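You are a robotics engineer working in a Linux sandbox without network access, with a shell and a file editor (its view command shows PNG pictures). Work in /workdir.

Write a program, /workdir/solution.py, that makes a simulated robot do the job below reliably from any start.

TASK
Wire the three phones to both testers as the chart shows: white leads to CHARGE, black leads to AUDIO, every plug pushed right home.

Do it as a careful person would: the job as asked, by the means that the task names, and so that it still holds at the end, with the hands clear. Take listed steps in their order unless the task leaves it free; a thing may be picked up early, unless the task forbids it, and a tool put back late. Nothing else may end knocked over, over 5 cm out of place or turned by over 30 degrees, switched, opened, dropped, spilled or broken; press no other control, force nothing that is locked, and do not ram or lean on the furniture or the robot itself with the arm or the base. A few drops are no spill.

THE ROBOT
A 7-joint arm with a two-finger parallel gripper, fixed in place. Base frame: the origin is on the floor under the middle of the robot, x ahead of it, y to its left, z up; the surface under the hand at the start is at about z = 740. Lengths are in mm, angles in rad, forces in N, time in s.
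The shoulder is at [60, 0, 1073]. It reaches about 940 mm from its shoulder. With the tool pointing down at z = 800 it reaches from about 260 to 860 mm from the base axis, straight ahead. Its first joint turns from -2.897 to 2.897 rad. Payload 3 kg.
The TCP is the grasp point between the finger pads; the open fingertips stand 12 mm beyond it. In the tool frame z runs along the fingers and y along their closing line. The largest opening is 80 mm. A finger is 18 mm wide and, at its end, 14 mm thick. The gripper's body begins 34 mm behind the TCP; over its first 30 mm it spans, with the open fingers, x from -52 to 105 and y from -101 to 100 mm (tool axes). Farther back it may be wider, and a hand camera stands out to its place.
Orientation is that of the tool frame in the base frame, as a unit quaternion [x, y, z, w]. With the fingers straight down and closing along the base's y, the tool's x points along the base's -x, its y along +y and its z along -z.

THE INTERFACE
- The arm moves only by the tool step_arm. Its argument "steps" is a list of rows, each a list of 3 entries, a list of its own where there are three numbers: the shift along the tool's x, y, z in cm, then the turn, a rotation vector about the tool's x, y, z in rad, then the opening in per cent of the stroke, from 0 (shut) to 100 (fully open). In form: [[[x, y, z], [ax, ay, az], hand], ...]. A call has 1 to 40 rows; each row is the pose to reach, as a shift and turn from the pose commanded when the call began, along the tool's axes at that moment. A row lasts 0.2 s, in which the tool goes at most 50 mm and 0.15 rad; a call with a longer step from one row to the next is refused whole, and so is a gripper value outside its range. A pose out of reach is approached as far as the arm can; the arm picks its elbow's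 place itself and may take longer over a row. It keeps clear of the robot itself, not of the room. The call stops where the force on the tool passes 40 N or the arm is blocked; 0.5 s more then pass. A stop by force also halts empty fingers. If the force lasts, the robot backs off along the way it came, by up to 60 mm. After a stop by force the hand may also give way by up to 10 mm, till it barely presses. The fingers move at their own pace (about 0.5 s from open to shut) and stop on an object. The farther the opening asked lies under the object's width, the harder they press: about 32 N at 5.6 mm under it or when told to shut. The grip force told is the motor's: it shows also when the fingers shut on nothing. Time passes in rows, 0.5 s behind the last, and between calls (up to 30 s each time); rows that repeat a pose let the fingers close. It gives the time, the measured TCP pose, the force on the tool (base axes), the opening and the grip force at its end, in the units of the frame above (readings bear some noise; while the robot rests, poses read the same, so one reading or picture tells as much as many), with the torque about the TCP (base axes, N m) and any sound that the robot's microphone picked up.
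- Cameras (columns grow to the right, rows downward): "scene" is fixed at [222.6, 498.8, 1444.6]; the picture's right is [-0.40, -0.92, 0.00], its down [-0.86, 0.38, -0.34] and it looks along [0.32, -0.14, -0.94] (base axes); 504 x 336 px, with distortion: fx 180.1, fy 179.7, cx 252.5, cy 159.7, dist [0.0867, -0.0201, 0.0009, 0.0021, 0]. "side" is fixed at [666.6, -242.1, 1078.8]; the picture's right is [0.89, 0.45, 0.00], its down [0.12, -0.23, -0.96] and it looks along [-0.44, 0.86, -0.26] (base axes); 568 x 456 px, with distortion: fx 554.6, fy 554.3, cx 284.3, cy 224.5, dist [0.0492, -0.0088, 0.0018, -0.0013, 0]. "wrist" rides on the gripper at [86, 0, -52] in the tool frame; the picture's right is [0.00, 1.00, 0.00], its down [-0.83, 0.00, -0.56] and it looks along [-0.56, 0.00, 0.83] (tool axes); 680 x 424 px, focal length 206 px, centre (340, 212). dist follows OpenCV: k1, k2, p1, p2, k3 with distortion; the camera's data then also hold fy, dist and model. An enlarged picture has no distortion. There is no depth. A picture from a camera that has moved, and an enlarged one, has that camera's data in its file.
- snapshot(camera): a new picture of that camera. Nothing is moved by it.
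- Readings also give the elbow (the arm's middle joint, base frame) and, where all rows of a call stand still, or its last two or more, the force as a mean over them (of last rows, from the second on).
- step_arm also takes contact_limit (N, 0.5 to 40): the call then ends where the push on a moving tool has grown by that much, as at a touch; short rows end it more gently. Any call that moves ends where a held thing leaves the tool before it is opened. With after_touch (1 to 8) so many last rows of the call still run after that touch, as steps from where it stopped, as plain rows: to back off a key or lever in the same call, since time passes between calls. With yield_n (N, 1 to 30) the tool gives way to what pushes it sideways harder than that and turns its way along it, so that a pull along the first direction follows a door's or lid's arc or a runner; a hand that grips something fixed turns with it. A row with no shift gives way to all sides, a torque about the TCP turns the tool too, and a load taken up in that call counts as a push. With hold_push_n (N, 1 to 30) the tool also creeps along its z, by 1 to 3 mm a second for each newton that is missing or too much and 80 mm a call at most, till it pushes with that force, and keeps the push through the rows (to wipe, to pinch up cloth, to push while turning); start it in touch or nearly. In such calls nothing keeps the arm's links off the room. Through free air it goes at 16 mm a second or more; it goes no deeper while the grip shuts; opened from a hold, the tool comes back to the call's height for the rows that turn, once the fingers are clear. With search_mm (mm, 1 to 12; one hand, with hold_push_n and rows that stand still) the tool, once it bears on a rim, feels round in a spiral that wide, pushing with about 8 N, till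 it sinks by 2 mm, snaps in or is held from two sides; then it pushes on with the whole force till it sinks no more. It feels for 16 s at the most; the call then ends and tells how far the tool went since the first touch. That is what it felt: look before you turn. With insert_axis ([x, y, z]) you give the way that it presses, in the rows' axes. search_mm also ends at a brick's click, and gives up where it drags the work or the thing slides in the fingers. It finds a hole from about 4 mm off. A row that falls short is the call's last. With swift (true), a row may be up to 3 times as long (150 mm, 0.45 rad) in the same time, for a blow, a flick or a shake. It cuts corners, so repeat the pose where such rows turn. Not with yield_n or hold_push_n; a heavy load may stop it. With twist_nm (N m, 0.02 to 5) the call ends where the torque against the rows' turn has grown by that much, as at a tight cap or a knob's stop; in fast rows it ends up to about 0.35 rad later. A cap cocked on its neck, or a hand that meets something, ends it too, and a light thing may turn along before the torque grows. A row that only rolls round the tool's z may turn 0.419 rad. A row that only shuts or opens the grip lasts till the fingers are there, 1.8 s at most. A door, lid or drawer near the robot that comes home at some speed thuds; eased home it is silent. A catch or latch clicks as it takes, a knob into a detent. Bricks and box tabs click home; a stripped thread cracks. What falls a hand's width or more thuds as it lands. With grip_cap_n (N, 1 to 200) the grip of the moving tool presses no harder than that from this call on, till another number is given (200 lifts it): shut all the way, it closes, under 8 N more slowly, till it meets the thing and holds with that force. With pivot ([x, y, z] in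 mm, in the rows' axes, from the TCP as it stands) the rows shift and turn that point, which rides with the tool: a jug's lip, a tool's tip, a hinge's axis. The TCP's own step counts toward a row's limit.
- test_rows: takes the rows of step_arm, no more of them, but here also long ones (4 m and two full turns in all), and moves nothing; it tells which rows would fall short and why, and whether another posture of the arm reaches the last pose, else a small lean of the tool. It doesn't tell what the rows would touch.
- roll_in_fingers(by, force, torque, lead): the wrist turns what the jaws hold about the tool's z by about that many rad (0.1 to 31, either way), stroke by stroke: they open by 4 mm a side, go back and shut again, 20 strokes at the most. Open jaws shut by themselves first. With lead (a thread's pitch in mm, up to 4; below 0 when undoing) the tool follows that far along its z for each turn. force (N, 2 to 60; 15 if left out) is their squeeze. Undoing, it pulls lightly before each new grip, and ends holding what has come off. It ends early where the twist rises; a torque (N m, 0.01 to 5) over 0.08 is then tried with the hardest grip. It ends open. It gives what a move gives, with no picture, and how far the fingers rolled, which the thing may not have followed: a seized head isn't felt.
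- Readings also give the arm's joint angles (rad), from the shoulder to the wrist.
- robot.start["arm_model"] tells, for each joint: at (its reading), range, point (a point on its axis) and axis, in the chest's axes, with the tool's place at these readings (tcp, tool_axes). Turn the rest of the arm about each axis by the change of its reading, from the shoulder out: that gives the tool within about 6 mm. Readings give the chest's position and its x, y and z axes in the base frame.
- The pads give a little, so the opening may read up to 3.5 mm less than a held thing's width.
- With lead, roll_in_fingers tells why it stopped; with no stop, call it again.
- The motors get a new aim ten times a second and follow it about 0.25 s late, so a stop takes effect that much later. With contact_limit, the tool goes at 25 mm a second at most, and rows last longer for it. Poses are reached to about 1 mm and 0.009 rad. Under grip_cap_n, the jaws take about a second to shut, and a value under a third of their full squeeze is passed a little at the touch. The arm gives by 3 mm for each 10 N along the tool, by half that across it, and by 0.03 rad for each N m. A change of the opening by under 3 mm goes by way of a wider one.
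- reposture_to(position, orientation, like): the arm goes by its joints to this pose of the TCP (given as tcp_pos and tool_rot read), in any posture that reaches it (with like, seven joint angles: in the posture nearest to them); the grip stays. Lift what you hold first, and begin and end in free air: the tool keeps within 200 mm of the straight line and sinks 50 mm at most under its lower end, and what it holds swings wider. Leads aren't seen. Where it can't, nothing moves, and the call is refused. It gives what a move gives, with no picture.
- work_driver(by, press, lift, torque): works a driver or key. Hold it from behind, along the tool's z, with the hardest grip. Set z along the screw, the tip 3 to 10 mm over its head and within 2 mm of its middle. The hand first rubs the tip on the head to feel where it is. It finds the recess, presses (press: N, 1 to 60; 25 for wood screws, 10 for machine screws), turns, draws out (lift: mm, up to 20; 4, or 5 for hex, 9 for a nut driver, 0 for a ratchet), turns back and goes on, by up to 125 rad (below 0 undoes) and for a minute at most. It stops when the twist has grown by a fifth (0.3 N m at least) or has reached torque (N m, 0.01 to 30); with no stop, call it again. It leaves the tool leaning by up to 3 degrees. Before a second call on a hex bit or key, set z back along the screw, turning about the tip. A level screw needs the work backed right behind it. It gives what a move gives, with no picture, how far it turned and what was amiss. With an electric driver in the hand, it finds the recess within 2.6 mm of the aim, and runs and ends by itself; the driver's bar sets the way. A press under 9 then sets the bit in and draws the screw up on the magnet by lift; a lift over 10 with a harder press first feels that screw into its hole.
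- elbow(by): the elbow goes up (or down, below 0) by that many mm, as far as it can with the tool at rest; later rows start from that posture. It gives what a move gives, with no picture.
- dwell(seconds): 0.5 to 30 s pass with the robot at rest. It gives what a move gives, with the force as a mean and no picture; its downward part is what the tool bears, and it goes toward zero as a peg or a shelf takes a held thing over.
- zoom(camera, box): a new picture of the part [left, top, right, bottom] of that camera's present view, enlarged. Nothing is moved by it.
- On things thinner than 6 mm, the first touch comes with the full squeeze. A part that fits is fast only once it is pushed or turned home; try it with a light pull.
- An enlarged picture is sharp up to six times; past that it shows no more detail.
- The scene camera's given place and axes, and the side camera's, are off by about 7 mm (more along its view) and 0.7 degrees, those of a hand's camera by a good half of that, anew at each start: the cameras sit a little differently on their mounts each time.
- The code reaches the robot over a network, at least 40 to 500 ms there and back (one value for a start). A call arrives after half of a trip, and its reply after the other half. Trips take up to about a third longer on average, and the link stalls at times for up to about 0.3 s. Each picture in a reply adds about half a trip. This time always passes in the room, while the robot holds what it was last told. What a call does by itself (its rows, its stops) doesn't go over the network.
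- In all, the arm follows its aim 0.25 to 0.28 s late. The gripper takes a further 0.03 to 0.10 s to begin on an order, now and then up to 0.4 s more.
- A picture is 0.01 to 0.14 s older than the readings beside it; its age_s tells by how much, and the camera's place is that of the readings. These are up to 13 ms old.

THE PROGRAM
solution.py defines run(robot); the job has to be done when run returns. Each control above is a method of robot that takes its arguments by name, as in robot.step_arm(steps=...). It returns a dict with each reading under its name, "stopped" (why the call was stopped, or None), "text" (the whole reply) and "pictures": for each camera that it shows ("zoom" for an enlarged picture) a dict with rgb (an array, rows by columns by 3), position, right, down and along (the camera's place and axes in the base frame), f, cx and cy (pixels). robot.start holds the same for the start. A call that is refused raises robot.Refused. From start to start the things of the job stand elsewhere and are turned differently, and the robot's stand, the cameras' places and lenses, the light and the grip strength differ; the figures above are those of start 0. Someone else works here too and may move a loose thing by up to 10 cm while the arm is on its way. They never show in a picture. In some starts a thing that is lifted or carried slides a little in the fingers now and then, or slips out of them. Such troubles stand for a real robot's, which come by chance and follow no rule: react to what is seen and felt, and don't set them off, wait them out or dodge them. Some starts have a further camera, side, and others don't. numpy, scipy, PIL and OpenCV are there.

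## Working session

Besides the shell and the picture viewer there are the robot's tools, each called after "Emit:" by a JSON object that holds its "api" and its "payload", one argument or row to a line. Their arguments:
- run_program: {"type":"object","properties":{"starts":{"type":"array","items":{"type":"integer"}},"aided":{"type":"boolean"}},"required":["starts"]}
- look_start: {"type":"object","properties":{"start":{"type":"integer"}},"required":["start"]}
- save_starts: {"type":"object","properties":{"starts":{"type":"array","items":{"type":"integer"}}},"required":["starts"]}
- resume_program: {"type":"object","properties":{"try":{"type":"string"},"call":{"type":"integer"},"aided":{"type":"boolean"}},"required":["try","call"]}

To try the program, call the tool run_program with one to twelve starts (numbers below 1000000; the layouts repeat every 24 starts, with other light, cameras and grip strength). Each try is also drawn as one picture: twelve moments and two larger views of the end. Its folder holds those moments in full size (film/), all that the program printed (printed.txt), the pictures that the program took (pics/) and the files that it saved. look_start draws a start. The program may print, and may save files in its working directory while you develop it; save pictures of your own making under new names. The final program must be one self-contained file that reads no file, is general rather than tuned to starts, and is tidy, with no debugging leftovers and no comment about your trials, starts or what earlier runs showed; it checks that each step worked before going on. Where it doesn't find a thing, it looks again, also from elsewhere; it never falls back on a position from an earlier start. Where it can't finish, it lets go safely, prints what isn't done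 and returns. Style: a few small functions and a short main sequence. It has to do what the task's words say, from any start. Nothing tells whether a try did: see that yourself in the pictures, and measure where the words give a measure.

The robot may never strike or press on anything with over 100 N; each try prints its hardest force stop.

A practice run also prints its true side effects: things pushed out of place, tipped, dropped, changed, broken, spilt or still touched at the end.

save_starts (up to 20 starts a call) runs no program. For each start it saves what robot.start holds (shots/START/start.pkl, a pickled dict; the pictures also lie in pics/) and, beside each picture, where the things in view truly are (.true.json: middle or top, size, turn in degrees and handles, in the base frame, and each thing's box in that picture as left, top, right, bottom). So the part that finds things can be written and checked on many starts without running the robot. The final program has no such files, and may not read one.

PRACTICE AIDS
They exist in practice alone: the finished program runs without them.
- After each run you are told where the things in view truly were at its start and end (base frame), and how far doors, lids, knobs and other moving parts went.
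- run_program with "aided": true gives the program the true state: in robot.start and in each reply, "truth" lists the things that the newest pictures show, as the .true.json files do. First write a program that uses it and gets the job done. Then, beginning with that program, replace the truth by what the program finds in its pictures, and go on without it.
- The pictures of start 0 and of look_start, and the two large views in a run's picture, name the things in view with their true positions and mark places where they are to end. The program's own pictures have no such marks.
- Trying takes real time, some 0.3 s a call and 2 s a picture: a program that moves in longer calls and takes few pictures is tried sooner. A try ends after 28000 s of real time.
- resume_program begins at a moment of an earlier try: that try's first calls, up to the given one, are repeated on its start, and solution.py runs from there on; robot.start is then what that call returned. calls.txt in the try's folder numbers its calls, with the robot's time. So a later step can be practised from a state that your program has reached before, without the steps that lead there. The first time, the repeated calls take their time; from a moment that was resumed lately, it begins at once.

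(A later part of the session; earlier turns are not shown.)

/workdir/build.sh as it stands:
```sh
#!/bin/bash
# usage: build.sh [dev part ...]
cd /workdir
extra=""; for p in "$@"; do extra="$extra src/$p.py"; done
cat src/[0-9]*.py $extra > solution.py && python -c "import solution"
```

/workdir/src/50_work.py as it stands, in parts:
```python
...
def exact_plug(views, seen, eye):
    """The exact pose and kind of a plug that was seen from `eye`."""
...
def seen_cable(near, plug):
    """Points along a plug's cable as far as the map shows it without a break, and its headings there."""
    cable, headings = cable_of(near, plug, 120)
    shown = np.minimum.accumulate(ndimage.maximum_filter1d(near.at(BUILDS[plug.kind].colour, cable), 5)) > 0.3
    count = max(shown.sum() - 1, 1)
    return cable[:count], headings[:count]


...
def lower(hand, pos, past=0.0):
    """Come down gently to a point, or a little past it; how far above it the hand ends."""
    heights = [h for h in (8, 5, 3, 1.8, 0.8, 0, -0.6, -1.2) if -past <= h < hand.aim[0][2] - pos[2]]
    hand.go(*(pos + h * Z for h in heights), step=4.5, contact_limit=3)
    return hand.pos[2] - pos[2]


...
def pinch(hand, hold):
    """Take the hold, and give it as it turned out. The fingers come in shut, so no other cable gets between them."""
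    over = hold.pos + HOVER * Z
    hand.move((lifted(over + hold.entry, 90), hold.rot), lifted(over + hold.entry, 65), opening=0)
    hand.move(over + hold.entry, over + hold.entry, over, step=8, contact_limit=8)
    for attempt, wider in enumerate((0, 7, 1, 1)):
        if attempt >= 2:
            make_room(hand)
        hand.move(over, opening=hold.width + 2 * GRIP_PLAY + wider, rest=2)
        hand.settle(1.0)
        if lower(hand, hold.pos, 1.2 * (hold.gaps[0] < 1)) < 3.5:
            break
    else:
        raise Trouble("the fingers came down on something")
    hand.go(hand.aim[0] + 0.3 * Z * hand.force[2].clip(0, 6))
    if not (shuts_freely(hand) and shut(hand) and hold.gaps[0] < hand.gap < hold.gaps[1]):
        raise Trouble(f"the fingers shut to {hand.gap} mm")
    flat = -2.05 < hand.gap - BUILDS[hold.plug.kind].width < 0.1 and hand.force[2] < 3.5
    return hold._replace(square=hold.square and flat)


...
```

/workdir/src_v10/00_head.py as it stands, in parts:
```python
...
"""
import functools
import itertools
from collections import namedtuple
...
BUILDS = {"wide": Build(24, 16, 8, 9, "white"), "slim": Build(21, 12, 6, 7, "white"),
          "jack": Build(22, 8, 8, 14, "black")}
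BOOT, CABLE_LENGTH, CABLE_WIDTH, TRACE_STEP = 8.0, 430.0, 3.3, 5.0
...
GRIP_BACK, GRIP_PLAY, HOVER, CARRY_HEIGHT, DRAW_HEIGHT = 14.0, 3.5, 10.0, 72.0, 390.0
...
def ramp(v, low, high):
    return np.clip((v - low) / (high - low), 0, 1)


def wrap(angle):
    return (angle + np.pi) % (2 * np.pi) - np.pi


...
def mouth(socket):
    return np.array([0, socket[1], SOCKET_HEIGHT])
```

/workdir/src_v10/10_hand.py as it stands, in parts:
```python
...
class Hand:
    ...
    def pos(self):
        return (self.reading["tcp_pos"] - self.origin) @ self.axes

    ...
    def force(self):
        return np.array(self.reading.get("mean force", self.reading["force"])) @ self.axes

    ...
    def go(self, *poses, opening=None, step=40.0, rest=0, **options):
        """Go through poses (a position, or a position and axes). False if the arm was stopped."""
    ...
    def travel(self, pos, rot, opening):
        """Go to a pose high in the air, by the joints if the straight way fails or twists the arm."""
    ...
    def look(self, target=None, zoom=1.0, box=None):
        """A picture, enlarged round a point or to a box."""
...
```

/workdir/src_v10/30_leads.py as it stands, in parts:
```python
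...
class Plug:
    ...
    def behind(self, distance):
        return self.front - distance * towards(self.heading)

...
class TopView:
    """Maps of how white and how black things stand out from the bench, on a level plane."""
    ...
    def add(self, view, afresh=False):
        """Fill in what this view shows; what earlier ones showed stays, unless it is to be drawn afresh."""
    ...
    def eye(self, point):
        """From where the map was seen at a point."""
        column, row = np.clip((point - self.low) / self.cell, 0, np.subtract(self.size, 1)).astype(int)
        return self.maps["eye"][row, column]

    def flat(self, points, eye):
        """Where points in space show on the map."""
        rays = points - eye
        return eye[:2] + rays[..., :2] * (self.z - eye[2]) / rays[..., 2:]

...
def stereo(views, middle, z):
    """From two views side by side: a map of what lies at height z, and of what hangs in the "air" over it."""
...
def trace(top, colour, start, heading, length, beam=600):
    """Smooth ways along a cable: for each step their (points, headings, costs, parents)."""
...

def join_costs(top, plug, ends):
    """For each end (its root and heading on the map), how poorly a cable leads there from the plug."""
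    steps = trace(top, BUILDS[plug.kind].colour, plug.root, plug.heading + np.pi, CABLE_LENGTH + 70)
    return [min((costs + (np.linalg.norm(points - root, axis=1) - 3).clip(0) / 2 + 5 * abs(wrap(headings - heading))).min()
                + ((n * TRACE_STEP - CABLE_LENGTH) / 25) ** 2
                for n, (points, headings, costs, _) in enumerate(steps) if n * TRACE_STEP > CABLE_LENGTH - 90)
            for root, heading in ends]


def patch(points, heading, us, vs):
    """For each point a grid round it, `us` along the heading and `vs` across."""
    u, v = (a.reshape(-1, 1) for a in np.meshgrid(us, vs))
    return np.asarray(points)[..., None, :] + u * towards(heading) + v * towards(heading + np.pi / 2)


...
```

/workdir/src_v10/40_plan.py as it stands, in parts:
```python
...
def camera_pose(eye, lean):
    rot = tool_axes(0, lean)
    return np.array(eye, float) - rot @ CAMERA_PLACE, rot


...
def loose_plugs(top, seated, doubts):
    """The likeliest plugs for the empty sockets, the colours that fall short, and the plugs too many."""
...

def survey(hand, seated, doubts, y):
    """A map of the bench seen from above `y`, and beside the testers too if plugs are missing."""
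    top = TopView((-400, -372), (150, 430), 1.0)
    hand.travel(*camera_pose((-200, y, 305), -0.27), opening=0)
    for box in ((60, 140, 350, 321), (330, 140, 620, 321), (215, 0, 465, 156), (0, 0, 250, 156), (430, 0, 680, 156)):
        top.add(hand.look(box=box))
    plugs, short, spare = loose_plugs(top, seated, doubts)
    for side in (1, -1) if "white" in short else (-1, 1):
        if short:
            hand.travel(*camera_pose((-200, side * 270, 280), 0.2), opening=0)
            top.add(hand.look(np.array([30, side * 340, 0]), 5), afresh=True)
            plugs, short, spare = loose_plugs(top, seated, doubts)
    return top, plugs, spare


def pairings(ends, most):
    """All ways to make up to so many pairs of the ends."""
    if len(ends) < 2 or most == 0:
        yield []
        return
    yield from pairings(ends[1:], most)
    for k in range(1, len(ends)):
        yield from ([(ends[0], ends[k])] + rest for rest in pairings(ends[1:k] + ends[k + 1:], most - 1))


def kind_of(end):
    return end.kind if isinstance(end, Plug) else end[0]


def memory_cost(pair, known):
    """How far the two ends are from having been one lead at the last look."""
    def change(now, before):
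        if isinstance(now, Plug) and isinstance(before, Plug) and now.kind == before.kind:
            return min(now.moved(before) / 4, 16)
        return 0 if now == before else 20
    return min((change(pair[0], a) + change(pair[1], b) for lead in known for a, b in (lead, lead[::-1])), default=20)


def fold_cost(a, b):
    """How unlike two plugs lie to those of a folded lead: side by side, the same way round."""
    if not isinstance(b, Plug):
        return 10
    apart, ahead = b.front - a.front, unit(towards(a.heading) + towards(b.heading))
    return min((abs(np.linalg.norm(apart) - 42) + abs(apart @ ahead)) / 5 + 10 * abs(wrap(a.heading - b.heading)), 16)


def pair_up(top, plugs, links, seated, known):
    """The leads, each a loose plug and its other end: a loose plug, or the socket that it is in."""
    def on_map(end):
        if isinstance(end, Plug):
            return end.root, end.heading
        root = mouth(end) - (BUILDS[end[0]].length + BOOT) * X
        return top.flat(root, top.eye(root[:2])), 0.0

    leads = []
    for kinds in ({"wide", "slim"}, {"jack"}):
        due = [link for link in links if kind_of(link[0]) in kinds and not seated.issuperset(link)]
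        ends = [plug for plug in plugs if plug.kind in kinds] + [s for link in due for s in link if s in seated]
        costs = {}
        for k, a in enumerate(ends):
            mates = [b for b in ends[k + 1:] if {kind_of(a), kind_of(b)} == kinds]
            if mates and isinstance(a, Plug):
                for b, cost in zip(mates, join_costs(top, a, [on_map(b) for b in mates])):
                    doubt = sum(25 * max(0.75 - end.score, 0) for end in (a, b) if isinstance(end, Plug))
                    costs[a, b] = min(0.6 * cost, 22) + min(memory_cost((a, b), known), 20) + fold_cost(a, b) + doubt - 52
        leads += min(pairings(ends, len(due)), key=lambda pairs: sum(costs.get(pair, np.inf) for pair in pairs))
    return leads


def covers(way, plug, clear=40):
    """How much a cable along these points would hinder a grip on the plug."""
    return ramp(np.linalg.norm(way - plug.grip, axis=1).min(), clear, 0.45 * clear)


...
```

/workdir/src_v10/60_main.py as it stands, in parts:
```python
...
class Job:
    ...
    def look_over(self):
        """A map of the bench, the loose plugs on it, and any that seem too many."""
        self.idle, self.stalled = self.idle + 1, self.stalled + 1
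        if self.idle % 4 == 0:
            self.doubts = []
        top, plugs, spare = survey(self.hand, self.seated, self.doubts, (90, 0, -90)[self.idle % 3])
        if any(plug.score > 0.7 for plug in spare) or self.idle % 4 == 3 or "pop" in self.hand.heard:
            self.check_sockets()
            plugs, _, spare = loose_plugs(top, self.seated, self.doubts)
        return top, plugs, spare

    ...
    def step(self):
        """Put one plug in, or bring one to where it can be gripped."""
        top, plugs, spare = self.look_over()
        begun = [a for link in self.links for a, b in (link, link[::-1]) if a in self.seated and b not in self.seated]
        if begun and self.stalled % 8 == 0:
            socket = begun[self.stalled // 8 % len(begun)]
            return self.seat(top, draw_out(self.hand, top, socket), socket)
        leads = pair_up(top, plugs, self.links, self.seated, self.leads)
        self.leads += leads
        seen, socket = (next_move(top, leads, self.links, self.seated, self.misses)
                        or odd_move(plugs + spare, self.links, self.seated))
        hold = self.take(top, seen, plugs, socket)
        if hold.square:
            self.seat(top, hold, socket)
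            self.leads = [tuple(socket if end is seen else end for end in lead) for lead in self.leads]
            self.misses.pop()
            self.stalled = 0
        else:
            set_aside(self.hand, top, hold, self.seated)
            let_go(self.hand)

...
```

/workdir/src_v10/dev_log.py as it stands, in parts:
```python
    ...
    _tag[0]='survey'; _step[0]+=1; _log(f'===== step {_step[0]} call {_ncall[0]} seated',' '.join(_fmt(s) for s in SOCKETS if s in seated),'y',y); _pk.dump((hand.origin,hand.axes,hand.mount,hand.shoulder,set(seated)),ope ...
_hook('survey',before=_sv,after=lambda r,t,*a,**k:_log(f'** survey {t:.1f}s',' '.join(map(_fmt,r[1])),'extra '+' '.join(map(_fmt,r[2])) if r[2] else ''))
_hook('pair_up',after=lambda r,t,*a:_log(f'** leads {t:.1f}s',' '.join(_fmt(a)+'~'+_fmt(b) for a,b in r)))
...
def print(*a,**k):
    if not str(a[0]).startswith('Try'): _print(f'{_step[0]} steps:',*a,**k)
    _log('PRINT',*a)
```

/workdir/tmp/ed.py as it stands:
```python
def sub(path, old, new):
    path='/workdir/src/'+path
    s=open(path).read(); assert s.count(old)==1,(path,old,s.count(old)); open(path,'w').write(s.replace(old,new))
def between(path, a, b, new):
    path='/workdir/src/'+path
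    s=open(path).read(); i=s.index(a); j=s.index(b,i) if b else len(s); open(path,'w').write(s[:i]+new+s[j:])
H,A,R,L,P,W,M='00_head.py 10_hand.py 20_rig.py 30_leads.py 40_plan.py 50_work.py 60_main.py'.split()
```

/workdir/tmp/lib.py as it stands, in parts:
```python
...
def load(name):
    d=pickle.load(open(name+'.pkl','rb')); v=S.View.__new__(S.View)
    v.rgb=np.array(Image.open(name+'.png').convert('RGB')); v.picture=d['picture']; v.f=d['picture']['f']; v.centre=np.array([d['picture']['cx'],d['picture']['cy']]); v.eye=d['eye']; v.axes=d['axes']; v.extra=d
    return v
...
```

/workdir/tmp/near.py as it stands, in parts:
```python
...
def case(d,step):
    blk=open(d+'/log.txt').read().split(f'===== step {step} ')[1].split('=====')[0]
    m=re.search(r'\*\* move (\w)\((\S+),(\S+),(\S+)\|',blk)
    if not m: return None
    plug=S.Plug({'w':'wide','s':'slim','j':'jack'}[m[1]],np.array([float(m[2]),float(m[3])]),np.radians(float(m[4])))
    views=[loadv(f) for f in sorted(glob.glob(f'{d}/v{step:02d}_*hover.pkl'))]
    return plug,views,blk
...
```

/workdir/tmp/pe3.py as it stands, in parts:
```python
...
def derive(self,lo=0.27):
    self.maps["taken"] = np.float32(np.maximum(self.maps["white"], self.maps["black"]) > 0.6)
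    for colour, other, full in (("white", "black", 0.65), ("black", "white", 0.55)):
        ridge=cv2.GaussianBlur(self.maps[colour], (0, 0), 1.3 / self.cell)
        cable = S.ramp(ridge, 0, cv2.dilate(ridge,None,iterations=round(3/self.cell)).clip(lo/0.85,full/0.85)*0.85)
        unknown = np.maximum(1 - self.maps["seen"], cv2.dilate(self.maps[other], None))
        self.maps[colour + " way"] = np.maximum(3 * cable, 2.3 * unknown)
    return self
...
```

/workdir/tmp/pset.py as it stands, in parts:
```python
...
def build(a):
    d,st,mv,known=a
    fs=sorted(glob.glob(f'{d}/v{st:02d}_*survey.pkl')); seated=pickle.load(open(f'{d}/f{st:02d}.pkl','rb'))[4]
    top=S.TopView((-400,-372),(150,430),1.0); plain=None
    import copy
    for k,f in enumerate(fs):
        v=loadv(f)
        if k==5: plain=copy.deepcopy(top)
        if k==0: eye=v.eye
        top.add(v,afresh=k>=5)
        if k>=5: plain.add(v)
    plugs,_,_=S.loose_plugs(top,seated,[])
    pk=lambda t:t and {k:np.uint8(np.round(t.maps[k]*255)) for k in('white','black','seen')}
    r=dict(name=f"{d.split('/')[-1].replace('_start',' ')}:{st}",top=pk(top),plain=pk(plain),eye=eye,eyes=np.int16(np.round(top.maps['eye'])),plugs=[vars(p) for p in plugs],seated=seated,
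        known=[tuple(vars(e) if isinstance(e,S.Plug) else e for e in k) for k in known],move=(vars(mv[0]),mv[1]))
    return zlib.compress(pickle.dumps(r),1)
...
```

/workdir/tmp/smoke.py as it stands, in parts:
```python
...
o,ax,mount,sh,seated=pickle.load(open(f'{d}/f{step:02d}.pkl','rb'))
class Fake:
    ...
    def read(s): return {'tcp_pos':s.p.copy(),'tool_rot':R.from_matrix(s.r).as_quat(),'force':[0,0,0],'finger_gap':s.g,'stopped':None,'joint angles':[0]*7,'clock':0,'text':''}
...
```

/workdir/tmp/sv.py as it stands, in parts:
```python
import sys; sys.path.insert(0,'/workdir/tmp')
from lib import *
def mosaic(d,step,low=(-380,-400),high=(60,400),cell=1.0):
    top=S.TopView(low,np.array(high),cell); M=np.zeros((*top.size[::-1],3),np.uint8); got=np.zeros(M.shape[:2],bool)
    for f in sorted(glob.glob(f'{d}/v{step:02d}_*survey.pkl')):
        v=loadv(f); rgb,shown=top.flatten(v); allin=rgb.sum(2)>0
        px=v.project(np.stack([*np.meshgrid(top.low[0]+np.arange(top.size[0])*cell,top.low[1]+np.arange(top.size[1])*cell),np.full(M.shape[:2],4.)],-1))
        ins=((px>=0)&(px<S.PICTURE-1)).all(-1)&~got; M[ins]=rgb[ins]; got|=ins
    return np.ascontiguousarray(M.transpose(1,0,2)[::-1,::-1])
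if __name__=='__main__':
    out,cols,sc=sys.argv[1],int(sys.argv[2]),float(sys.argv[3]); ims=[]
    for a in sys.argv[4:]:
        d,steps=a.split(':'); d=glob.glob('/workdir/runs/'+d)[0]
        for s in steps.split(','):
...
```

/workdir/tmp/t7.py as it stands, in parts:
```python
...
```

```bash
cd /workdir/runs; for s in 240 241 246; do echo "## $s"; grep -n -B9 -A3 'STOP' 028_start$s/log.txt | sed -e 's/ J \[[^]]*\]//' | cut -c1-210; done
```

```text
## 240
68-75 t107 step_a n18 contact=8 pos [ -57.5 -228.1   62.8] h0 F [-0.   0.1  0.6] gap 6.8 G22.9  
69-76 t110 step_a n6 contact=6 pos [ -32.8 -228.7   44.2] h0 F [0.2 0.6 0.9] gap 6.8 G22.6  
70-77 t111 step_a n3  pos [ -32.8 -228.9   44.3] h0 F [-0.2  0.3 -0.2] gap 6.8 G22.7  
71-78 t112 step_a n3  pos [ -33.6 -230.9   44.4] h0 F [ 0.3  0.  -0. ] gap 6.8 G22.7  
72-79 t113 step_a n3  pos [ -33.9 -229.9   45.4] h-0 F [-0.   0.2  0.3] gap 6.8 G23.6  
73-80 t114 step_a n3  pos [ -32.7 -229.9   44.2] h0 F [ 0.   0.2 -0.1] gap 6.8 G22.5  
74-** ready: [j-230] front at [-19.1   0.1  -0.3] 
75-82 t116 step_a n13 contact=5 pos [ -26.3 -230.4   43.4] h0 F [ 0.7 -0.3 -0.3] gap 6.8 G23.4 touch 
76-83 t117 step_a n1  pos [ -27.3 -229.    44.5] h0 F [ 0.2 -0.1 -0.8] gap 6.8 G22.9  
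77:84 t124 step_a n4 hold_pu=10 search_=4.0 insert_=[-1. -0.  0.] pos [ -13.6 -230.2   44.6] h0 F [-6.1  0.2  0.5] gap 6.8 G22.5 STOP stopped in row 4: it sank and bears again, or is held from two sides; the co
78-   TEXT mean force: [-4.44, -4.17, 0.55] | the tool went since the first touch: [4.4, 4.3, 0.5] | heard: snap | stopped in row 4: it sank and bears again, or is held from two sides; the commanded pose is now
79-85 t126 step_a n7 contact=9.9 pos [ -13.6 -230.2   44.6] h0 F [-0.3  0.6  0.3] gap 6.8 G22.9 touch 
80-86 t126 step_a n1  pos [ -13.6 -230.2   44.6] h0 F [-0.  -0.1 -0.4] gap 6.8 G23.2  
--
228-230 t327 step_a n10  pos [-62.3 257.4 144.9] h0 F [ 0.3  0.6 -0.1] gap 0.0 G17.9  
229-232 t328 step_a n5  pos [-59.6 159.7 143.2] h0 F [ 0.1 -0.6  0.1] gap 0.0 G17.7  
230-** exact 0.4s s(-72,234,35|96) [-71.7 233.9] z 2.7 p 0 
231-** hold 0.1s cable [-115.  202.   12.] h45 lean 0.0 skew 0.15 w6.1 entry [0. 0.] clutter 0
232-234 t331 step_a n8  pos [-116.9  201.5   66.4] h45 F [-0.4  0.4 -0.9] gap 0.0 G19.2  
233-235 t334 step_a n8 contact=8 pos [-114.8  201.3   22.6] h45 F [-0.1  0.1 -0.2] gap 0.0 G18.0  
234-236 t335 step_a n3  pos [-114.8  201.3   22.6] h45 F [-0.1  0.1  0. ] gap 13.2 G0.0  
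235-237 t338 step_a n8 contact=3 pos [-115.   202.1   12.5] h45 F [1.6 1.  1.1] gap 13.2 G0.1  
236-238 t338 step_a n1  pos [-114.5  201.9   12.5] h45 F [-1.7 -1.1  3.9] gap 13.0 G0.7  
237:239 t339 step_a n6 grip_ca=6.0 pos [-115.   201.3   12.7] h45 F [-2.3 -0.9  5.1] gap 9.5 G0.0 STOP stopped in row 1: the force on the tool passed its limit at 40 N (the readings are from after the stop); th
238-240 t340 step_a n2 grip_ca=200.0 pos [-115.   201.4   12.6] h45 F [ 0.1 -0.1  0. ] gap 12.9 G0.1  
239-!! pinch: the fingers shut to 12.9 mm
240-PRINT Trying again: the fingers shut to 12.9 mm
--
292-** gripped gap 15.1  above 0.6 
293-293 t423 step_a n3  pos [-147.6  246.    24.6] h123 F [0.1 0.7 0.2] gap 15.1 G23.3  
294-294 t430 step_a n20 contact=8 pos [-80.3 230.7  72.7] h29 F [ 0.4 -0.1  0.1] gap 15.1 G23.0  
295-295 t432 step_a n8 contact=8 pos [-54.7 229.2  64. ] h0 F [ 0.  -1.3  0. ] gap 15.1 G22.8  
296-296 t435 step_a n7 contact=6 pos [-28.7 229.5  45.1] h0 F [ 0.3 -0.4  0.6] gap 15.1 G23.1  
297-297 t436 step_a n3  pos [-28.7 229.6  45.3] h0 F [ 0.2 -0.1 -0.4] gap 15.1 G22.6  
298-** ready: [w230] front at [-14.8  -0.3   0.2] 
299-299 t438 step_a n11 contact=5 pos [-21.9 230.   45.4] h0 F [ 0.2 -0.5  0.3] gap 15.1 G23.4 touch 
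300-300 t438 step_a n1  pos [-22.7 230.   45.3] h0 F [ 0.8  0.  -0.2] gap 15.1 G22.6  
301:301 t443 step_a n4 hold_pu=10 search_=4.0 insert_=[-1.  0.  0.] pos [-12.8 230.4  45.6] h0 F [-6.7 -1.4  0.4] gap 15.1 G22.9 STOP stopped in row 4: it sank and bears again, or is held from two sides; the co
302-   TEXT mean force: [-3.75, -5.68, 0.42] | the tool went since the first touch: [4.7, 4.2, 0.3] | heard: snap | stops so far: 1, the hardest at 40 N | stopped in row 4: it sank and bears again, or is held f
303-302 t444 step_a n6 contact=9.3 pos [-12.6 230.4  45.7] h0 F [ 0.1 -0.1  0.3] gap 15.1 G22.8 touch 
304-303 t445 step_a n1  pos [-12.6 230.4  45.7] h0 F [ 0.7  1.2 -0.7] gap 15.1 G22.8  
--
428-** gripped gap 6.9  above 1.0 
429-425 t624 step_a n3  pos [-112.5 -175.6   24.5] h8 F [ 0.1 -0.8 -0.4] gap 6.9 G22.8  
430-426 t630 step_a n13 contact=8 pos [ -58.8 -166.4   64.2] h0 F [-0.4  0.4  0.6] gap 6.9 G23.4  
431-427 t632 step_a n6 contact=6 pos [ -35.7 -166.5   46.7] h0 F [ 0.7 -0.8  0.8] gap 6.9 G22.9  
432-428 t633 step_a n3  pos [ -35.8 -166.4   46.8] h0 F [ 0.1 -0.  -0.1] gap 6.9 G23.0  
433-429 t634 step_a n3  pos [ -34.  -166.4   45.2] h0 F [-0.1  0.  -0.1] gap 6.9 G23.1  
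434-** ready: [j-166] front at [-19.8  -0.3  -0.4] 
435-431 t636 step_a n13 contact=5 pos [ -27.7 -166.4   45. ] h0 F [-0.   0.1 -0.7] gap 6.9 G22.8 touch 
436-432 t637 step_a n1  pos [ -28.4 -165.8   46. ] h0 F [ 0.2  0.5 -0.8] gap 6.9 G23.5  
437:433 t644 step_a n4 hold_pu=10 search_=4.0 insert_=[-1.  0.  0.] pos [ -15.2 -166.3   45.8] h0 F [-6.3  0.1 -0.1] gap 6.9 G23.6 STOP stopped in row 4: it sank and bears again, or is held from two sides; the 
438-   TEXT mean force: [-4.52, -4.35, -0.12] | the tool went since the first touch: [4.1, 3.9, 0.2] | heard: snap | stops so far: 1, the hardest at 40 N | stopped in row 4: it sank and bears again, or is held 
439-434 t645 step_a n7 contact=9.7 pos [ -15.  -166.2   45.9] h0 F [ 0.1  0.1 -0.2] gap 6.9 G23.2 touch 
440-435 t646 step_a n1  pos [ -15.  -166.2   45.9] h0 F [-0.   0.3  0.1] gap 6.9 G23.2  
## 241
19-28 t37 step_a n5  pos [-27.8  75.8 140.6] h-0 F [-0.2 -0.5  0.3] gap 0.0 G18.7  
20-** exact 0.4s w(-32,123,-5|99) [-32.3 123. ] z 2.7 p 0 
21-** hold 0.1s SQUARE [-46. 124.  14.] h-5 lean 0.0 skew 0.00 w16.0 entry [0. 0.] clutter 0
22-30 t39 step_a n3  pos [-46.7 122.9  63.4] h-5 F [ 0.4  0.6 -0.1] gap 0.0 G17.9  
23-31 t41 step_a n8 contact=8 pos [-45.8 123.8  24.3] h-5 F [ 0.  -0.2  0.1] gap 0.0 G18.3  
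24-32 t43 step_a n3  pos [-45.8 123.8  24.4] h-5 F [ 0.1 -0.   0. ] gap 23.2 G0.1  
25-33 t44 step_a n3  pos [-46.1 123.6  23.1] h-5 F [-0.   0.1  0. ] gap 23.2 G0.0  
26-34 t46 step_a n6 contact=3 pos [-46.5 124.9  12.3] h-5 F [ 0.8 -0.1  1.3] gap 23.2 G0.1  
27-35 t47 step_a n1  pos [-47.5 124.2  12.2] h-5 F [-0.6  0.4  0.3] gap 23.2 G0.2  
28:36 t48 step_a n6 grip_ca=6.0 pos [-47.  124.4  12.4] h-5 F [-0.5 -0.1  1.3] gap 17.1 G0.0 STOP stopped in row 1: the force on the tool passed its limit at 40 N (the readings are from after the stop); the com
29-37 t49 step_a n2 grip_ca=200.0 pos [-47.  124.4  12.4] h-5 F [-0.1  0.2  0.2] gap 21.0 G0.2  
30-!! pinch: the fingers shut to 21.0 mm
31-PRINT Trying again: the fingers shut to 21.0 mm
--
259-** gripped gap 15.2  above 0.7 
260-261 t368 step_a n2  pos [-41.8 285.   24.2] h-12 F [-0.4  0.6  0.3] gap 15.2 G23.0  
261-262 t375 step_a n15 contact=8 pos [-52.6 197.5  64.4] h0 F [-0.5 -0.5 -0.3] gap 15.2 G23.0  
262-263 t377 step_a n6 contact=6 pos [-29.2 197.5  44.5] h0 F [ 0.4 -0.4 -1. ] gap 15.2 G23.4  
263-264 t378 step_a n3  pos [-29.2 197.3  45. ] h0 F [-0.   0.3  0. ] gap 15.2 G22.7  
264-265 t379 step_a n3  pos [-28.4 197.5  45.1] h-0 F [ 0.1 -0.4 -0.2] gap 15.2 G22.9  
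265-** ready: [w198] front at [-14.6  -0.6  -0.2] 
266-267 t381 step_a n11 contact=5 pos [-21.9 197.6  45.8] h-0 F [-0.8  0.  -0.9] gap 15.2 G22.8 touch 
267-268 t382 step_a n1  pos [-23.3 197.6  45.9] h-0 F [ 0.8 -0.1  0. ] gap 15.2 G22.9  
268:269 t388 step_a n4 hold_pu=10 search_=4.0 insert_=[-1.  0.  0.] pos [-13.  199.   45.9] h-0 F [-7.2 -0.3  1. ] gap 15.2 G23.1 STOP stopped in row 4: it sank and bears again, or is held from two sides; the c
269-   TEXT mean force: [-4.88, -5.29, 1.04] | the tool went since the first touch: [4.2, 5.2, 0.2] | heard: snap | stops so far: 1, the hardest at 40 N | stopped in row 4: it sank and bears again, or is held f
270-270 t389 step_a n6 contact=8.8 pos [-13.  199.   45.9] h-0 F [-0.5 -0.4  0. ] gap 15.2 G23.0 touch 
271-271 t390 step_a n1  pos [-13.  199.   45.9] h-0 F [-0.9 -0.4  1.3] gap 15.2 G22.7  
--
321-** gripped gap 11.0  above -0.3 
322-321 t463 step_a n3  pos [-102.4  314.8   24.4] h69 F [-1.1 -1.2  0.2] gap 11.0 G23.3  
323-322 t477 step_a n20 contact=8 pos [-69.   49.2  72.5] h23 F [-0.4  0.4 -0.4] gap 11.0 G22.9  
324-323 t483 step_a n11 contact=8 pos [-51.5 -83.3  63.2] h0 F [-0.6 -0.7  0.6] gap 11.0 G23.1  
325-324 t486 step_a n6 contact=6 pos [-26.3 -83.5  44.8] h0 F [ 0.1 -0.1 -0.7] gap 11.0 G22.8  
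326-325 t487 step_a n3  pos [-26.3 -83.5  45.1] h0 F [-0.   0.2 -0.1] gap 11.0 G22.8  
327-** ready: [s-83] front at [-12.6  -0.4  -0.1] 
328-327 t489 step_a n10 contact=5 pos [-19.7 -83.1  44.9] h0 F [-0.7 -0.1 -1.2] gap 11.0 G23.1 touch 
329-328 t490 step_a n1  pos [-20.9 -82.4  44.9] h0 F [ 0.4  0.4 -0.3] gap 11.0 G23.1  
330:329 t496 step_a n4 hold_pu=10 search_=4.0 insert_=[-1. -0.  0.] pos [-14.1 -82.9  45. ] h0 F [-7.2  0.6  1. ] gap 11.0 G23.2 STOP stopped in row 4: it sank and bears again, or is held from two sides; the co
331-   TEXT mean force: [-5.49, -4.67, 0.97] | the tool went since the first touch: [3.3, 3.1, 0.3] | heard: snap | stops so far: 1, the hardest at 40 N | stopped in row 4: it sank and bears again, or is held f
332-330 t498 step_a n7 contact=8.8 pos [-14.1 -82.9  44.9] h0 F [-1.   0.3  0.8] gap 11.0 G23.0 touch 
333-331 t498 step_a n1  pos [-14.1 -82.9  44.9] h0 F [-0.8 -0.6 -0.3] gap 11.0 G22.9  
--
510-507 t761 step_a n3  pos [-28.8 231.   44.1] h0 F [ 0.  -0.2 -0.1] gap 15.4 G22.9  
511-508 t762 step_a n3  pos [-28.5 230.5  44.9] h0 F [ 0.3 -0.3 -0. ] gap 15.4 G23.0  
512-509 t763 step_a n3  pos [-27.7 229.6  44.6] h0 F [-0.4  0.  -0.2] gap 15.4 G22.8  
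513-510 t765 step_a n3  pos [-27.7 229.6  44.6] h0 F [ 0.   0.3 -0. ] gap 15.4 G23.4  
514-** ready: [w230] front at [-14.4  -0.4   0.2] 
515-512 t767 step_a n11 contact=5 pos [-20.6 230.6  43.5] h0 F [-1.3 -0.4 -0.7] gap 15.4 G23.0 touch 
516-513 t768 step_a n11 contact=14.7 pos [-20.3 230.6  43.7] h0 F [-2.4  1.7  0.2] gap 15.4 G23.4 touch 
517-514 t769 step_a n1  pos [-20.6 230.5  43.7] h-0 F [-1.8  1.7 -0.8] gap 15.4 G23.4  
518-515 t770 step_a n1  pos [-21.1 229.8  43.7] h-0 F [-0.6  2.8 -2.4] gap 15.4 G23.1  
519:516 t785 step_a n4 hold_pu=10 search_=4.0 insert_=[-1. -0.  0.] pos [-14.  230.8  45.1] h-1 F [-7.8  1.1 -0.2] gap 15.1 G23.1 STOP stopped in row 4: it sank and bears again, or is held from two sides; the c
520-   TEXT mean force: [-6.31, -4.79, -0.21] | the tool went since the first touch: [4.1, 4.6, 1.7] | heard: snap | stops so far: 1, the hardest at 40 N | stopped in row 4: it sank and bears again, or is held 
521-517 t787 step_a n7 contact=8.2 pos [-13.7 230.9  45.1] h-1 F [0.8 0.7 0.3] gap 15.1 G22.8 touch 
522-518 t788 step_a n1  pos [-13.7 230.9  45.1] h-1 F [ 1.1  1.  -1.1] gap 15.1 G22.5  
## 246
368-381 t587 step_a n17 contact=8 pos [ -60.7 -197.9   64.1] h-0 F [ 0.5 -0.2  0.3] gap 6.6 G35.7  
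369-382 t589 step_a n6 contact=6 pos [ -33.5 -199.1   43.6] h-0 F [-0.4 -0.3  0.3] gap 6.6 G36.3  
370-383 t590 step_a n3  pos [ -33.7 -199.1   43.5] h-0 F [0.  0.1 0.3] gap 6.6 G36.3  
371-384 t592 step_a n3  pos [ -34.5 -196.9   44.8] h-0 F [ 0.1  0.3 -0.1] gap 6.6 G36.6  
372-385 t593 step_a n3  pos [ -34.1 -197.4   45.5] h-0 F [ 0.2 -0.1 -0.2] gap 6.6 G36.2  
373-386 t594 step_a n3  pos [ -33.2 -197.7   45.7] h-0 F [-0.2  0.2  0.1] gap 6.6 G36.2  
374-** ready: [j-198] front at [-19.3   0.3   0.7] 
375-388 t596 step_a n13 contact=5 pos [ -27.3 -196.7   46.2] h-0 F [-0.  -0.1 -0.2] gap 6.6 G35.8 touch 
376-389 t597 step_a n1  pos [ -27.9 -197.9   46.1] h-0 F [ 0.1 -0.8 -0.3] gap 6.6 G35.8  
377:390 t604 step_a n4 hold_pu=10 search_=4.0 insert_=[-1. -0.  0.] pos [ -13.6 -197.8   44.7] h0 F [-6.5  0.3 -0.7] gap 6.6 G36.0 STOP stopped in row 4: it sank and bears again, or is held from two sides; the 
378-   TEXT mean force: [-4.82, -4.4, -0.71] | the tool went since the first touch: [4.6, 4.5, 0.2] | heard: snap | stopped in row 4: it sank and bears again, or is held from two sides; the commanded pose is no
379-391 t606 step_a n6 contact=9.5 pos [ -13.6 -197.8   44.7] h0 F [-1.1 -0.9  0.2] gap 6.6 G36.8 touch 
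380-392 t606 step_a n1  pos [ -13.6 -197.8   44.7] h0 F [-0.3  0.1  0. ] gap 6.6 G36.2  
--
595-607 t899 step_a n3 hold_pu=3 pos [-38.5 -71.7  20.6] h-17 F [-11.7 -15.1   4.7] gap 64.6 G0.1  
596-608 t900 step_a n2  pos [-37.2 -68.5  23.3] h-17 F [-14.8 -23.3   0.7] gap 63.0 G0.0  
597-609 t901 step_a n3  pos [-32.5 -55.8  23.9] h-17 F [-3.1 -3.2  4.8] gap 28.6 G0.0  
598-610 t903 step_a n3  pos [-35.5 -59.7  21.1] h-17 F [-1.4 -0.   2.9] gap 29.1 G0.0  
599-611 t904 step_a n3  pos [-35.3 -62.   21.4] h-17 F [-0.9 -0.2  1.2] gap 29.2 G0.1  
600-612 t905 step_a n3  pos [-35.9 -63.   22.6] h-16 F [-0.8  0.1  0.6] gap 29.2 G0.1  
601-613 t906 step_a n8 contact=3 pos [-36.3 -62.7  20.8] h-17 F [-0.3  0.7  1.7] gap 29.2 G0.1 touch 
602-** make room
603-614 t908 step_a n2 hold_pu=3 pos [-36.4 -62.6  19.5] h-16 F [-1.   0.   2.1] gap 29.2 G0.0  
604:615 t908 step_a n3 hold_pu=3 pos [-36.7 -62.7  19.5] h-17 F [-0.9 -1.3  1.3] gap 37.7 G0.0 STOP stopped in row 1: the force on the tool passed its limit at 40 N (the readings are from after the stop); the c
605-616 t909 step_a n2  pos [-37.4 -68.6  23.8] h-17 F [ -4.9 -10.7   1. ] gap 60.2 G0.1  
606-617 t911 step_a n3  pos [-35.5 -61.5  24.6] h-16 F [-2.2  1.   4.9] gap 28.9 G0.2  
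607-618 t912 step_a n3  pos [-34.4 -60.7  24.5] h-16 F [-2.9  2.9  7.5] gap 29.3 G0.3  
--
650-665 t996 step_a n6 contact=6 pos [-51.6 -26.   41.1] h0 F [-0.6 -0.6  0.6] gap 3.8 G36.5  
651-666 t997 step_a n3  pos [-51.6 -26.   41. ] h0 F [-0.4 -0.  -0.2] gap 3.8 G36.2  
652-667 t998 step_a n3  pos [-51.2 -24.9  42.3] h0 F [ 0.1 -0.  -0.1] gap 3.8 G36.0  
653-668 t1000 step_a n3  pos [-52.2 -24.5  42.2] h0 F [ 0.1  0.1 -0.2] gap 3.8 G35.8  
654-** ready: [j-24] front at [-20.1  -0.3  -0.2] 
655-670 t1002 step_a n14 contact=5 pos [-38.9 -23.9  42.3] h0 F [-0.9 -0.4  0.7] gap 3.8 G36.0 touch 
656-671 t1004 step_a n11 contact=15.1 pos [-35.6 -24.1  42.8] h0 F [0.8 0.1 1.3] gap 3.8 G35.3 touch 
657-672 t1005 step_a n1  pos [-35.9 -24.8  42.9] h0 F [1.3 1.  0.5] gap 3.8 G36.4  
658-673 t1006 step_a n1  pos [-35.9 -25.   43.1] h0 F [ 4.   1.8 -0.3] gap 3.8 G36.6  
659:674 t1010 step_a n4 hold_pu=10 search_=4.0 insert_=[-1. -0.  0.] pos [-33.7 -25.5  43.5] h0 F [-7.2  0.3  1.5] gap 3.7 G35.9 STOP stopped in row 4: it sank and bears again, or is held from two sides; the co
660-   TEXT mean force: [-5.3, -4.87, 1.47] | the tool went since the first touch: [1.1, 0.4, 1.1] | heard: snap | stops so far: 1, the hardest at 40 N | stopped in row 4: it sank and bears again, or is held fr
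661-675 t1012 step_a n8 contact=8.8 pos [-33.  -25.1  42.8] h0 F [-1.1  0.   0.7] gap 3.7 G36.5 touch 
662-676 t1013 step_a n1  pos [-33.  -25.1  42.8] h0 F [-0.1  0.7  0.4] gap 3.7 G36.5  
--
810-819 t1214 step_a n3  pos [-26.  -82.7  42.2] h-0 F [ 0.1  0.2 -0.4] gap 11.2 G36.3  
811-820 t1216 step_a n3  pos [-26.  -82.7  42.2] h0 F [-0.4  0.1 -0. ] gap 11.2 G35.4  
812-821 t1217 step_a n3  pos [-26.4 -83.5  42.7] h-0 F [ 0.1 -0.1 -0.2] gap 11.2 G35.4  
813-822 t1218 step_a n3  pos [-26.9 -83.6  43. ] h-0 F [-0.   0.  -0.4] gap 11.2 G36.3  
814-** ready: [s-83] front at [-13.   -0.6   0. ] 
815-824 t1220 step_a n10 contact=5 pos [-18.3 -82.5  42.7] h-0 F [ 0.5  0.2 -1.8] gap 11.2 G35.8 touch 
816-825 t1222 step_a n9 contact=16.0 pos [-16.5 -82.5  42.6] h-0 F [-0.2 -0.1 -0.6] gap 11.2 G36.2 touch 
817-826 t1223 step_a n1  pos [-16.4 -82.4  42.5] h-0 F [-0.2  0.3  0.1] gap 11.1 G36.0  
818-827 t1224 step_a n1  pos [-17.  -82.6  42.8] h-0 F [ 3.5  0.9 -2.5] gap 11.1 G36.4  
819:828 t1231 step_a n4 hold_pu=10 search_=4.0 insert_=[-1.  -0.   0.1] pos [-14.  -83.1  43.9] h0 F [-7.3 -0.2 -0.7] gap 10.9 G36.2 STOP stopped in row 4: it sank and bears again, or is held from two sides; th
820-   TEXT mean force: [-4.99, -5.35, -0.67] | the tool went since the first touch: [1.5, 1.4, 1.5] | heard: snap | stops so far: 1, the hardest at 40 N | stopped in row 4: it sank and bears again, or is held 
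821-829 t1233 step_a n7 contact=8.7 pos [-14.  -83.1  43.1] h0 F [-1.   0.3 -0.6] gap 10.9 G36.1 touch 
822-830 t1234 step_a n1  pos [-13.9 -82.9  43.7] h0 F [-0.  -0.2 -1.2] gap 10.9 G35.8  
```

```bash
cd /workdir/tmp; python - <<'E'
from ed import *
sub(H,"import functools\n","import copy\nimport functools\n")
sub(L,'''        for colour, other, full in (("white", "black", 0.65), ("black", "white", 0.55)):
            cable = ramp(cv2.GaussianBlur(self.maps[colour], (0, 0), 1.3 / self.cell), 0, full)
''','''        for colour, other, full in (("white", "black", 0.65), ("black", "white", 0.55)):
            ridge = cv2.GaussianBlur(self.maps[colour], (0, 0), 1.3 / self.cell)
            crest = cv2.dilate(ridge, None, iterations=round(3 / self.cell))
            cable = ramp(ridge, 0, (0.85 * crest).clip(0.27, full))
''')
between(L,"def join_costs","def patch",'''def join_costs(top, colour, ends):
    """A table of how poorly a cable of the right length joins two ends: loose plugs, or sockets with a plug."""
    def on_map(end):
        """Root, heading, and how much longer the cable seems for hanging nearer the camera there."""
        if isinstance(end, Plug):
            return end.root, end.heading, 0
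        root = mouth(end) - (BUILDS[end[0]].length + BOOT) * X
        return top.flat(root, top.eye(root[:2])), 0.0, 20

    ends, table = [on_map(end) for end in ends], np.zeros((len(ends), len(ends)))
    for row, (start, ahead, more) in zip(table, ends):
        steps = trace(top, colour, start, ahead + np.pi, CABLE_LENGTH + 80)
        row[:] = [min((costs + (np.linalg.norm(points - root, axis=1) - 3).clip(0) / 2 + 5 * abs(wrap(headings - heading))).min()
                      + ((n * TRACE_STEP - CABLE_LENGTH - more - extra) / 13) ** 2
                      for n, (points, headings, costs, _) in enumerate(steps) if n * TRACE_STEP >= CABLE_LENGTH - 90)
                  for root, heading, extra in ends]
    return np.minimum(table, table.T) + 0.3 * abs(table - table.T).clip(0, 40)


''')
between(P,"def survey","def pairings",'''def survey(hand, seated, doubts, y):
    """Maps of the bench from above `y`, and beside the testers if plugs are missing: the sharpest, and a seamless one."""
    seamless = TopView((-400, -372), (150, 430), 1.0)
    hand.travel(*camera_pose((-200, y, 305), -0.27), opening=0)
    for box in ((60, 140, 350, 321), (330, 140, 620, 321), (215, 0, 465, 156), (0, 0, 250, 156), (430, 0, 680, 156)):
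        seamless.add(hand.look(box=box))
    top = copy.deepcopy(seamless)
    plugs, short, spare = loose_plugs(top, seated, doubts)
    for side in (1, -1) if "white" in short else (-1, 1):
        if short:
            hand.travel(*camera_pose((-200, side * 270, 280), 0.2), opening=0)
            view = hand.look(np.array([30, side * 340, 0]), 5)
            seamless.add(view)
            plugs, short, spare = loose_plugs(top.add(view, afresh=True), seated, doubts)
    return top, seamless, plugs, spare


''')
between(P,"def pair_up","def covers",'''def pair_up(top, plugs, links, seated, known):
    """The leads, each a loose plug and its other end: a loose plug, or the socket that it is in."""
    leads = []
    for colour, kinds in (("white", {"wide", "slim"}), ("black", {"jack"})):
        due = [link for link in links if kind_of(link[0]) in kinds and not seated.issuperset(link)]
        ends = [plug for plug in plugs if plug.kind in kinds] + [s for link in due for s in link if s in seated]
        joins, costs = join_costs(top, colour, ends), {}
        for (i, a), (j, b) in itertools.combinations(enumerate(ends), 2):
            if isinstance(a, Plug) and {kind_of(a), kind_of(b)} == kinds:
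                doubt = sum(50 * max(0.75 - end.score, 0) for end in (a, b) if isinstance(end, Plug))
                costs[a, b] = 40 * np.tanh(joins[i, j] / 50) + memory_cost((a, b), known) + fold_cost(a, b) + doubt - 72
        leads += min(pairings(ends, len(due)), key=lambda pairs: sum(costs.get(pair, np.inf) for pair in pairs))
    return leads


''')
sub(P,'''    return min((change(pair[0], a) + change(pair[1], b) for lead in known for a, b in (lead, lead[::-1])), default=20)''',
'''    return min([change(pair[0], a) + change(pair[1], b) for lead in known for a, b in (lead, lead[::-1])] + [20])''')
sub(M,'''        """A map of the bench, the loose plugs on it, and any that seem too many."""''','''        """A map of the bench, the loose plugs on it, any that seem too many, and the leads."""''')
sub(M,'''        top, plugs, spare = survey(self''','''        top, seamless, plugs, spare = survey(self''')
sub(M,'''        return top, plugs, spare
''','''        leads = pair_up(seamless, plugs, self.links, self.seated, self.leads)
        self.leads += leads
        return top, plugs, spare, leads
''')
sub(M,"top, plugs, spare = self.look_over()","top, plugs, spare, leads = self.look_over()")
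sub(M,'''        leads = pair_up(top, plugs, self.links, self.seated, self.leads)
        self.leads += leads
''','')
sub(W,"    hand.go(hand.aim[0] + 0.3 * Z * hand.force[2].clip(0, 6))\n","    hand.go(hand.aim[0] + Z * max(0.3 * hand.force[2].clip(0, 6), hold.pos[2] - 0.4 - hand.pos[2]))\n")
s=open('/workdir/src/dev_log.py').read()
s=s.replace("' '.join(map(_fmt,r[1])),'extra '+' '.join(map(_fmt,r[2])) if r[2] else ''","' '.join(map(_fmt,r[2])),'extra '+' '.join(map(_fmt,r[3])) if r[3] else ''")
open('/workdir/src/dev_log.py','w').write(s)
E
cat near.py | head -30; cat smoke.py
```

```text
import sys; sys.path.insert(0,'/workdir/tmp')
from lib import *
import re
def case(d,step):
    blk=open(d+'/log.txt').read().split(f'===== step {step} ')[1].split('=====')[0]
    m=re.search(r'\*\* move (\w)\((\S+),(\S+),(\S+)\|',blk)
    if not m: return None
    plug=S.Plug({'w':'wide','s':'slim','j':'jack'}[m[1]],np.array([float(m[2]),float(m[3])]),np.radians(float(m[4])))
    views=[loadv(f) for f in sorted(glob.glob(f'{d}/v{step:02d}_*hover.pkl'))]
    return plug,views,blk
def rig(im): return np.ascontiguousarray(np.swapaxes(im,0,1)[::-1,::-1])
if __name__=='__main__':
    ims=[]
    for a in sys.argv[2:]:
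        d,st=a.split(':'); d=glob.glob('/workdir/runs/'+d)[0]
        plug,views,blk=case(d,int(st)); mid=plug.behind(45)
        near=S.stereo(views,mid,3.5)
        c=lambda im: rig(im)[40:330,95:385]
        for v in views:
            t=S.TopView(mid-120,mid+120,0.5,3.5); ims.append(c(t.flatten(v)[0]))
        t.add(v); ims.append(c(np.uint8(255*np.dstack([t.maps['white'],t.maps['black'],1-t.maps['seen']]))))
        ims.append(c(np.uint8(255*np.dstack([near.maps['white'],near.maps['black'],near.maps['air']]))))
        cv2.putText(ims[-1],a,(3,15),0,0.5,(255,255,255),1)
    tile(ims,4,sys.argv[1],1.0)
import sys,os; sys.path.insert(0,'/workdir/tmp'); sys.path.insert(0,'/workdir')
import numpy as np,cv2,pickle,glob
from sv import mosaic
from scipy.spatial.transform import Rotation as R
os.makedirs('/tmp/smoke',exist_ok=True); os.chdir('/tmp/smoke')
import solution as P
d='/workdir/runs/015_start20'; step=int(sys.argv[1])
M=mosaic(d,step,cell=0.5)[::-1,::-1].transpose(1,0,2).copy()
o,ax,mount,sh,seated=pickle.load(open(f'{d}/f{step:02d}.pkl','rb'))
class Fake:
    class Refused(Exception): pass
    def __init__(s):
        s.p=np.array([-130.,0,230]); s.r=P.tool_axes(); s.g=80; s.n=0
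        s.start=s.read(); s.start['chest position']=sh; s.start['arm_model']={'point':[[0,0,0]]}
    def read(s): return {'tcp_pos':s.p.copy(),'tool_rot':R.from_matrix(s.r).as_quat(),'force':[0,0,0],'finger_gap':s.g,'stopped':None,'joint angles':[0]*7,'clock':0,'text':''}
    def step_arm(s,steps,**k):
        import json; json.dumps([steps,k]); assert len(steps)<=40
        a,b,c=steps[-1]; s.p=s.p+s.r@np.array(a)*10; s.r=s.r@R.from_rotvec(b).as_matrix(); s.g=c*0.8 if c or s.p[2]>70 and s.g>17 or s.g==0 else (s.g-8 if s.g>s.hold else s.g)
        if c: s.hold=s.g-1
        return s.read()
    hold=0
    def zoom(s,camera,box):
        eye=s.p+s.r@P.CAMERA_PLACE; A=s.r@P.CAMERA_AXES; z=680/(box[2]-box[0]); f=206*z; c=(np.array([340,212])-box[:2])*z
        u,v=np.meshgrid(np.arange(680),np.arange(424)); ray=np.stack([(u-c[0])/f,(v-c[1])/f,np.ones(u.shape)],-1)@A.T
        pt=eye+ray*((4-eye[2])/ray[...,2:]); rgb=cv2.remap(M,np.float32((pt[...,:2]-[-380,-400])/0.5),None,1,borderMode=cv2.BORDER_REPLICATE)
        return {'text':'','pictures':{'zoom':dict(rgb=rgb,f=f,cx=c[0],cy=c[1],position=eye,right=A[:,0],down=A[:,1],along=A[:,2])}}
h=P.Hand(Fake()); links=[(('wide', 166.0), ('slim', 89.0)), (('wide', 230.0), ('slim', 3.0)), (('wide', 198.0), ('slim', -83.0)), (('jack', -198.0), ('jack', 62.0)), (('jack', -230.0), ('jack', -24.0)), (('jack', -166.0), ('jack', -110.0))]
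j=P.Job(h,links); j.seated=set(seated); P.MAX_STEPS=int(sys.argv[2])
try: j.wire()
except P.Trouble as e: print(e)
P.push_again(h,('wide',166.),P.Fit(1.5,0.1))
```

```bash
cd /workdir/tmp; python - <<'E'
from ed import *
sub(W,"    over = hold.pos + HOVER * Z\n","    over, past = hold.pos + HOVER * Z, 1.2 * (hold.gaps[0] < 1)\n")
sub(W,"lower(hand, hold.pos, 1.2 * (hold.gaps[0] < 1))","lower(hand, hold.pos, past)")
sub(W,"hold.pos[2] - 0.4 - hand.pos[2]))","hold.pos[2] - past - 0.4 - hand.pos[2]))")
E
cat > t16.py <<'E'
from t7 import *
def one(a):
    d,st=a; c=case(d,st)
    if not c or len(c[1])!=2: return None
    seen,views,blk=c; plug=S.exact_plug(views,seen,np.array([-200,90,305.]))
    near=max((S.stereo(views,plug.behind(45),z) for z in np.linspace(plug.z,2.3,3)),key=lambda l:min(len(S.seen_cable(l,plug)[0]),15))
    return f"{d.split('/')[-1]}:{st}",S.seen_cable(near,plug)[0]
C=[]
for d in sorted(glob.glob('/workdir/runs/02[678]_start*')):
    if os.path.isdir(d):
        for b in open(d+'/log.txt').read().split('===== step ')[1:]:
            if 's cable [' in b: C.append((d,int(b.split()[0])))
with Pool(2) as p: R=dict(r for r in p.map(one,C) if r)
pickle.dump(R,open('/tmp/cab_'+os.environ.get('SRC','src')+'.pkl','wb'))
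E
python t16.py; SRC=src_v10 python t16.py; python - <<'E'
import pickle,numpy as np
a,b=[pickle.load(open(f'/tmp/cab_{s}.pkl','rb')) for s in('src_v10','src')]
print(len(a))
for k in a:
    n=min(len(a[k]),len(b[k]),14); d=np.linalg.norm(a[k][:n]-b[k][:n],axis=1)
    if d.max()>1.6 or abs(min(len(a[k]),14)-min(len(b[k]),14))>1: print(k,len(a[k]),len(b[k]),d.round())
E
cd ..; ./build.sh dev_common dev_log; python tmp/smoke.py 1 2; tail -3 /tmp/smoke/log.txt | cut -c1-200; grep 'leads' /tmp/smoke/log.txt
```

```text
66
027_start223:9 19 18 [ 1.  2.  3.  4.  4.  5.  6.  6.  7.  7.  8.  9. 10. 11.]
028_start241:13 18 11 [0. 0. 0. 0. 0. 0. 0. 0. 0. 0. 1.]
028_start246:25 10 14 [0. 0. 0. 0. 0. 0. 0. 0. 0. 0.]
028_start257:9 19 18 [0. 0. 0. 0. 0. 0. 0. 0. 1. 1. 2. 3. 5. 7.]
these sockets are still empty: [('wide', 230.0), ('wide', 198.0), ('wide', 166.0), ('slim', 89.0), ('slim', 3.0), ('slim', -83.0), ('jack', 62.0), ('jack', -24.0), ('jack', -110.0), ('jack', -166.0), ('jack', -198.0), ('jack', -230.0)]
** seat [w166] None 
67 t0 step_a n5  pos [ 56. 126. 183.] h0 F [0. 0. 0.] gap 0.0 GNone J [0 0 0 0 0 0 0]  
** seat [w166] None 
** leads 1.4s w(-94,67,-6|100)~s(-99,25,-6|100) w(-83,145,-11|98)~s(-73,104,-6|100) w(-88,291,26|90)~s(-75,248,17|98) j(-70,-57,-2|96)~j(-67,-15,-2|96) j(-56,-87,0|96)~j(-56,-130,-2|92) j(-116,-183,-9|89)~j(-122,-226,-11|82)
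** leads 1.4s w(-94,67,-6|100)~s(-99,25,-6|100) w(-83,145,-11|98)~s(-73,104,-6|100) w(-88,291,26|90)~s(-75,248,17|98) j(-70,-57,-2|96)~j(-67,-15,-2|96) j(-56,-87,0|96)~j(-56,-130,-2|92) j(-116,-183,-9|89)~j(-122,-226,-11|82)
```

```bash
cd /workdir; rm -rf src_v11; cp -r src src_v11
```

```text
(no output)
```

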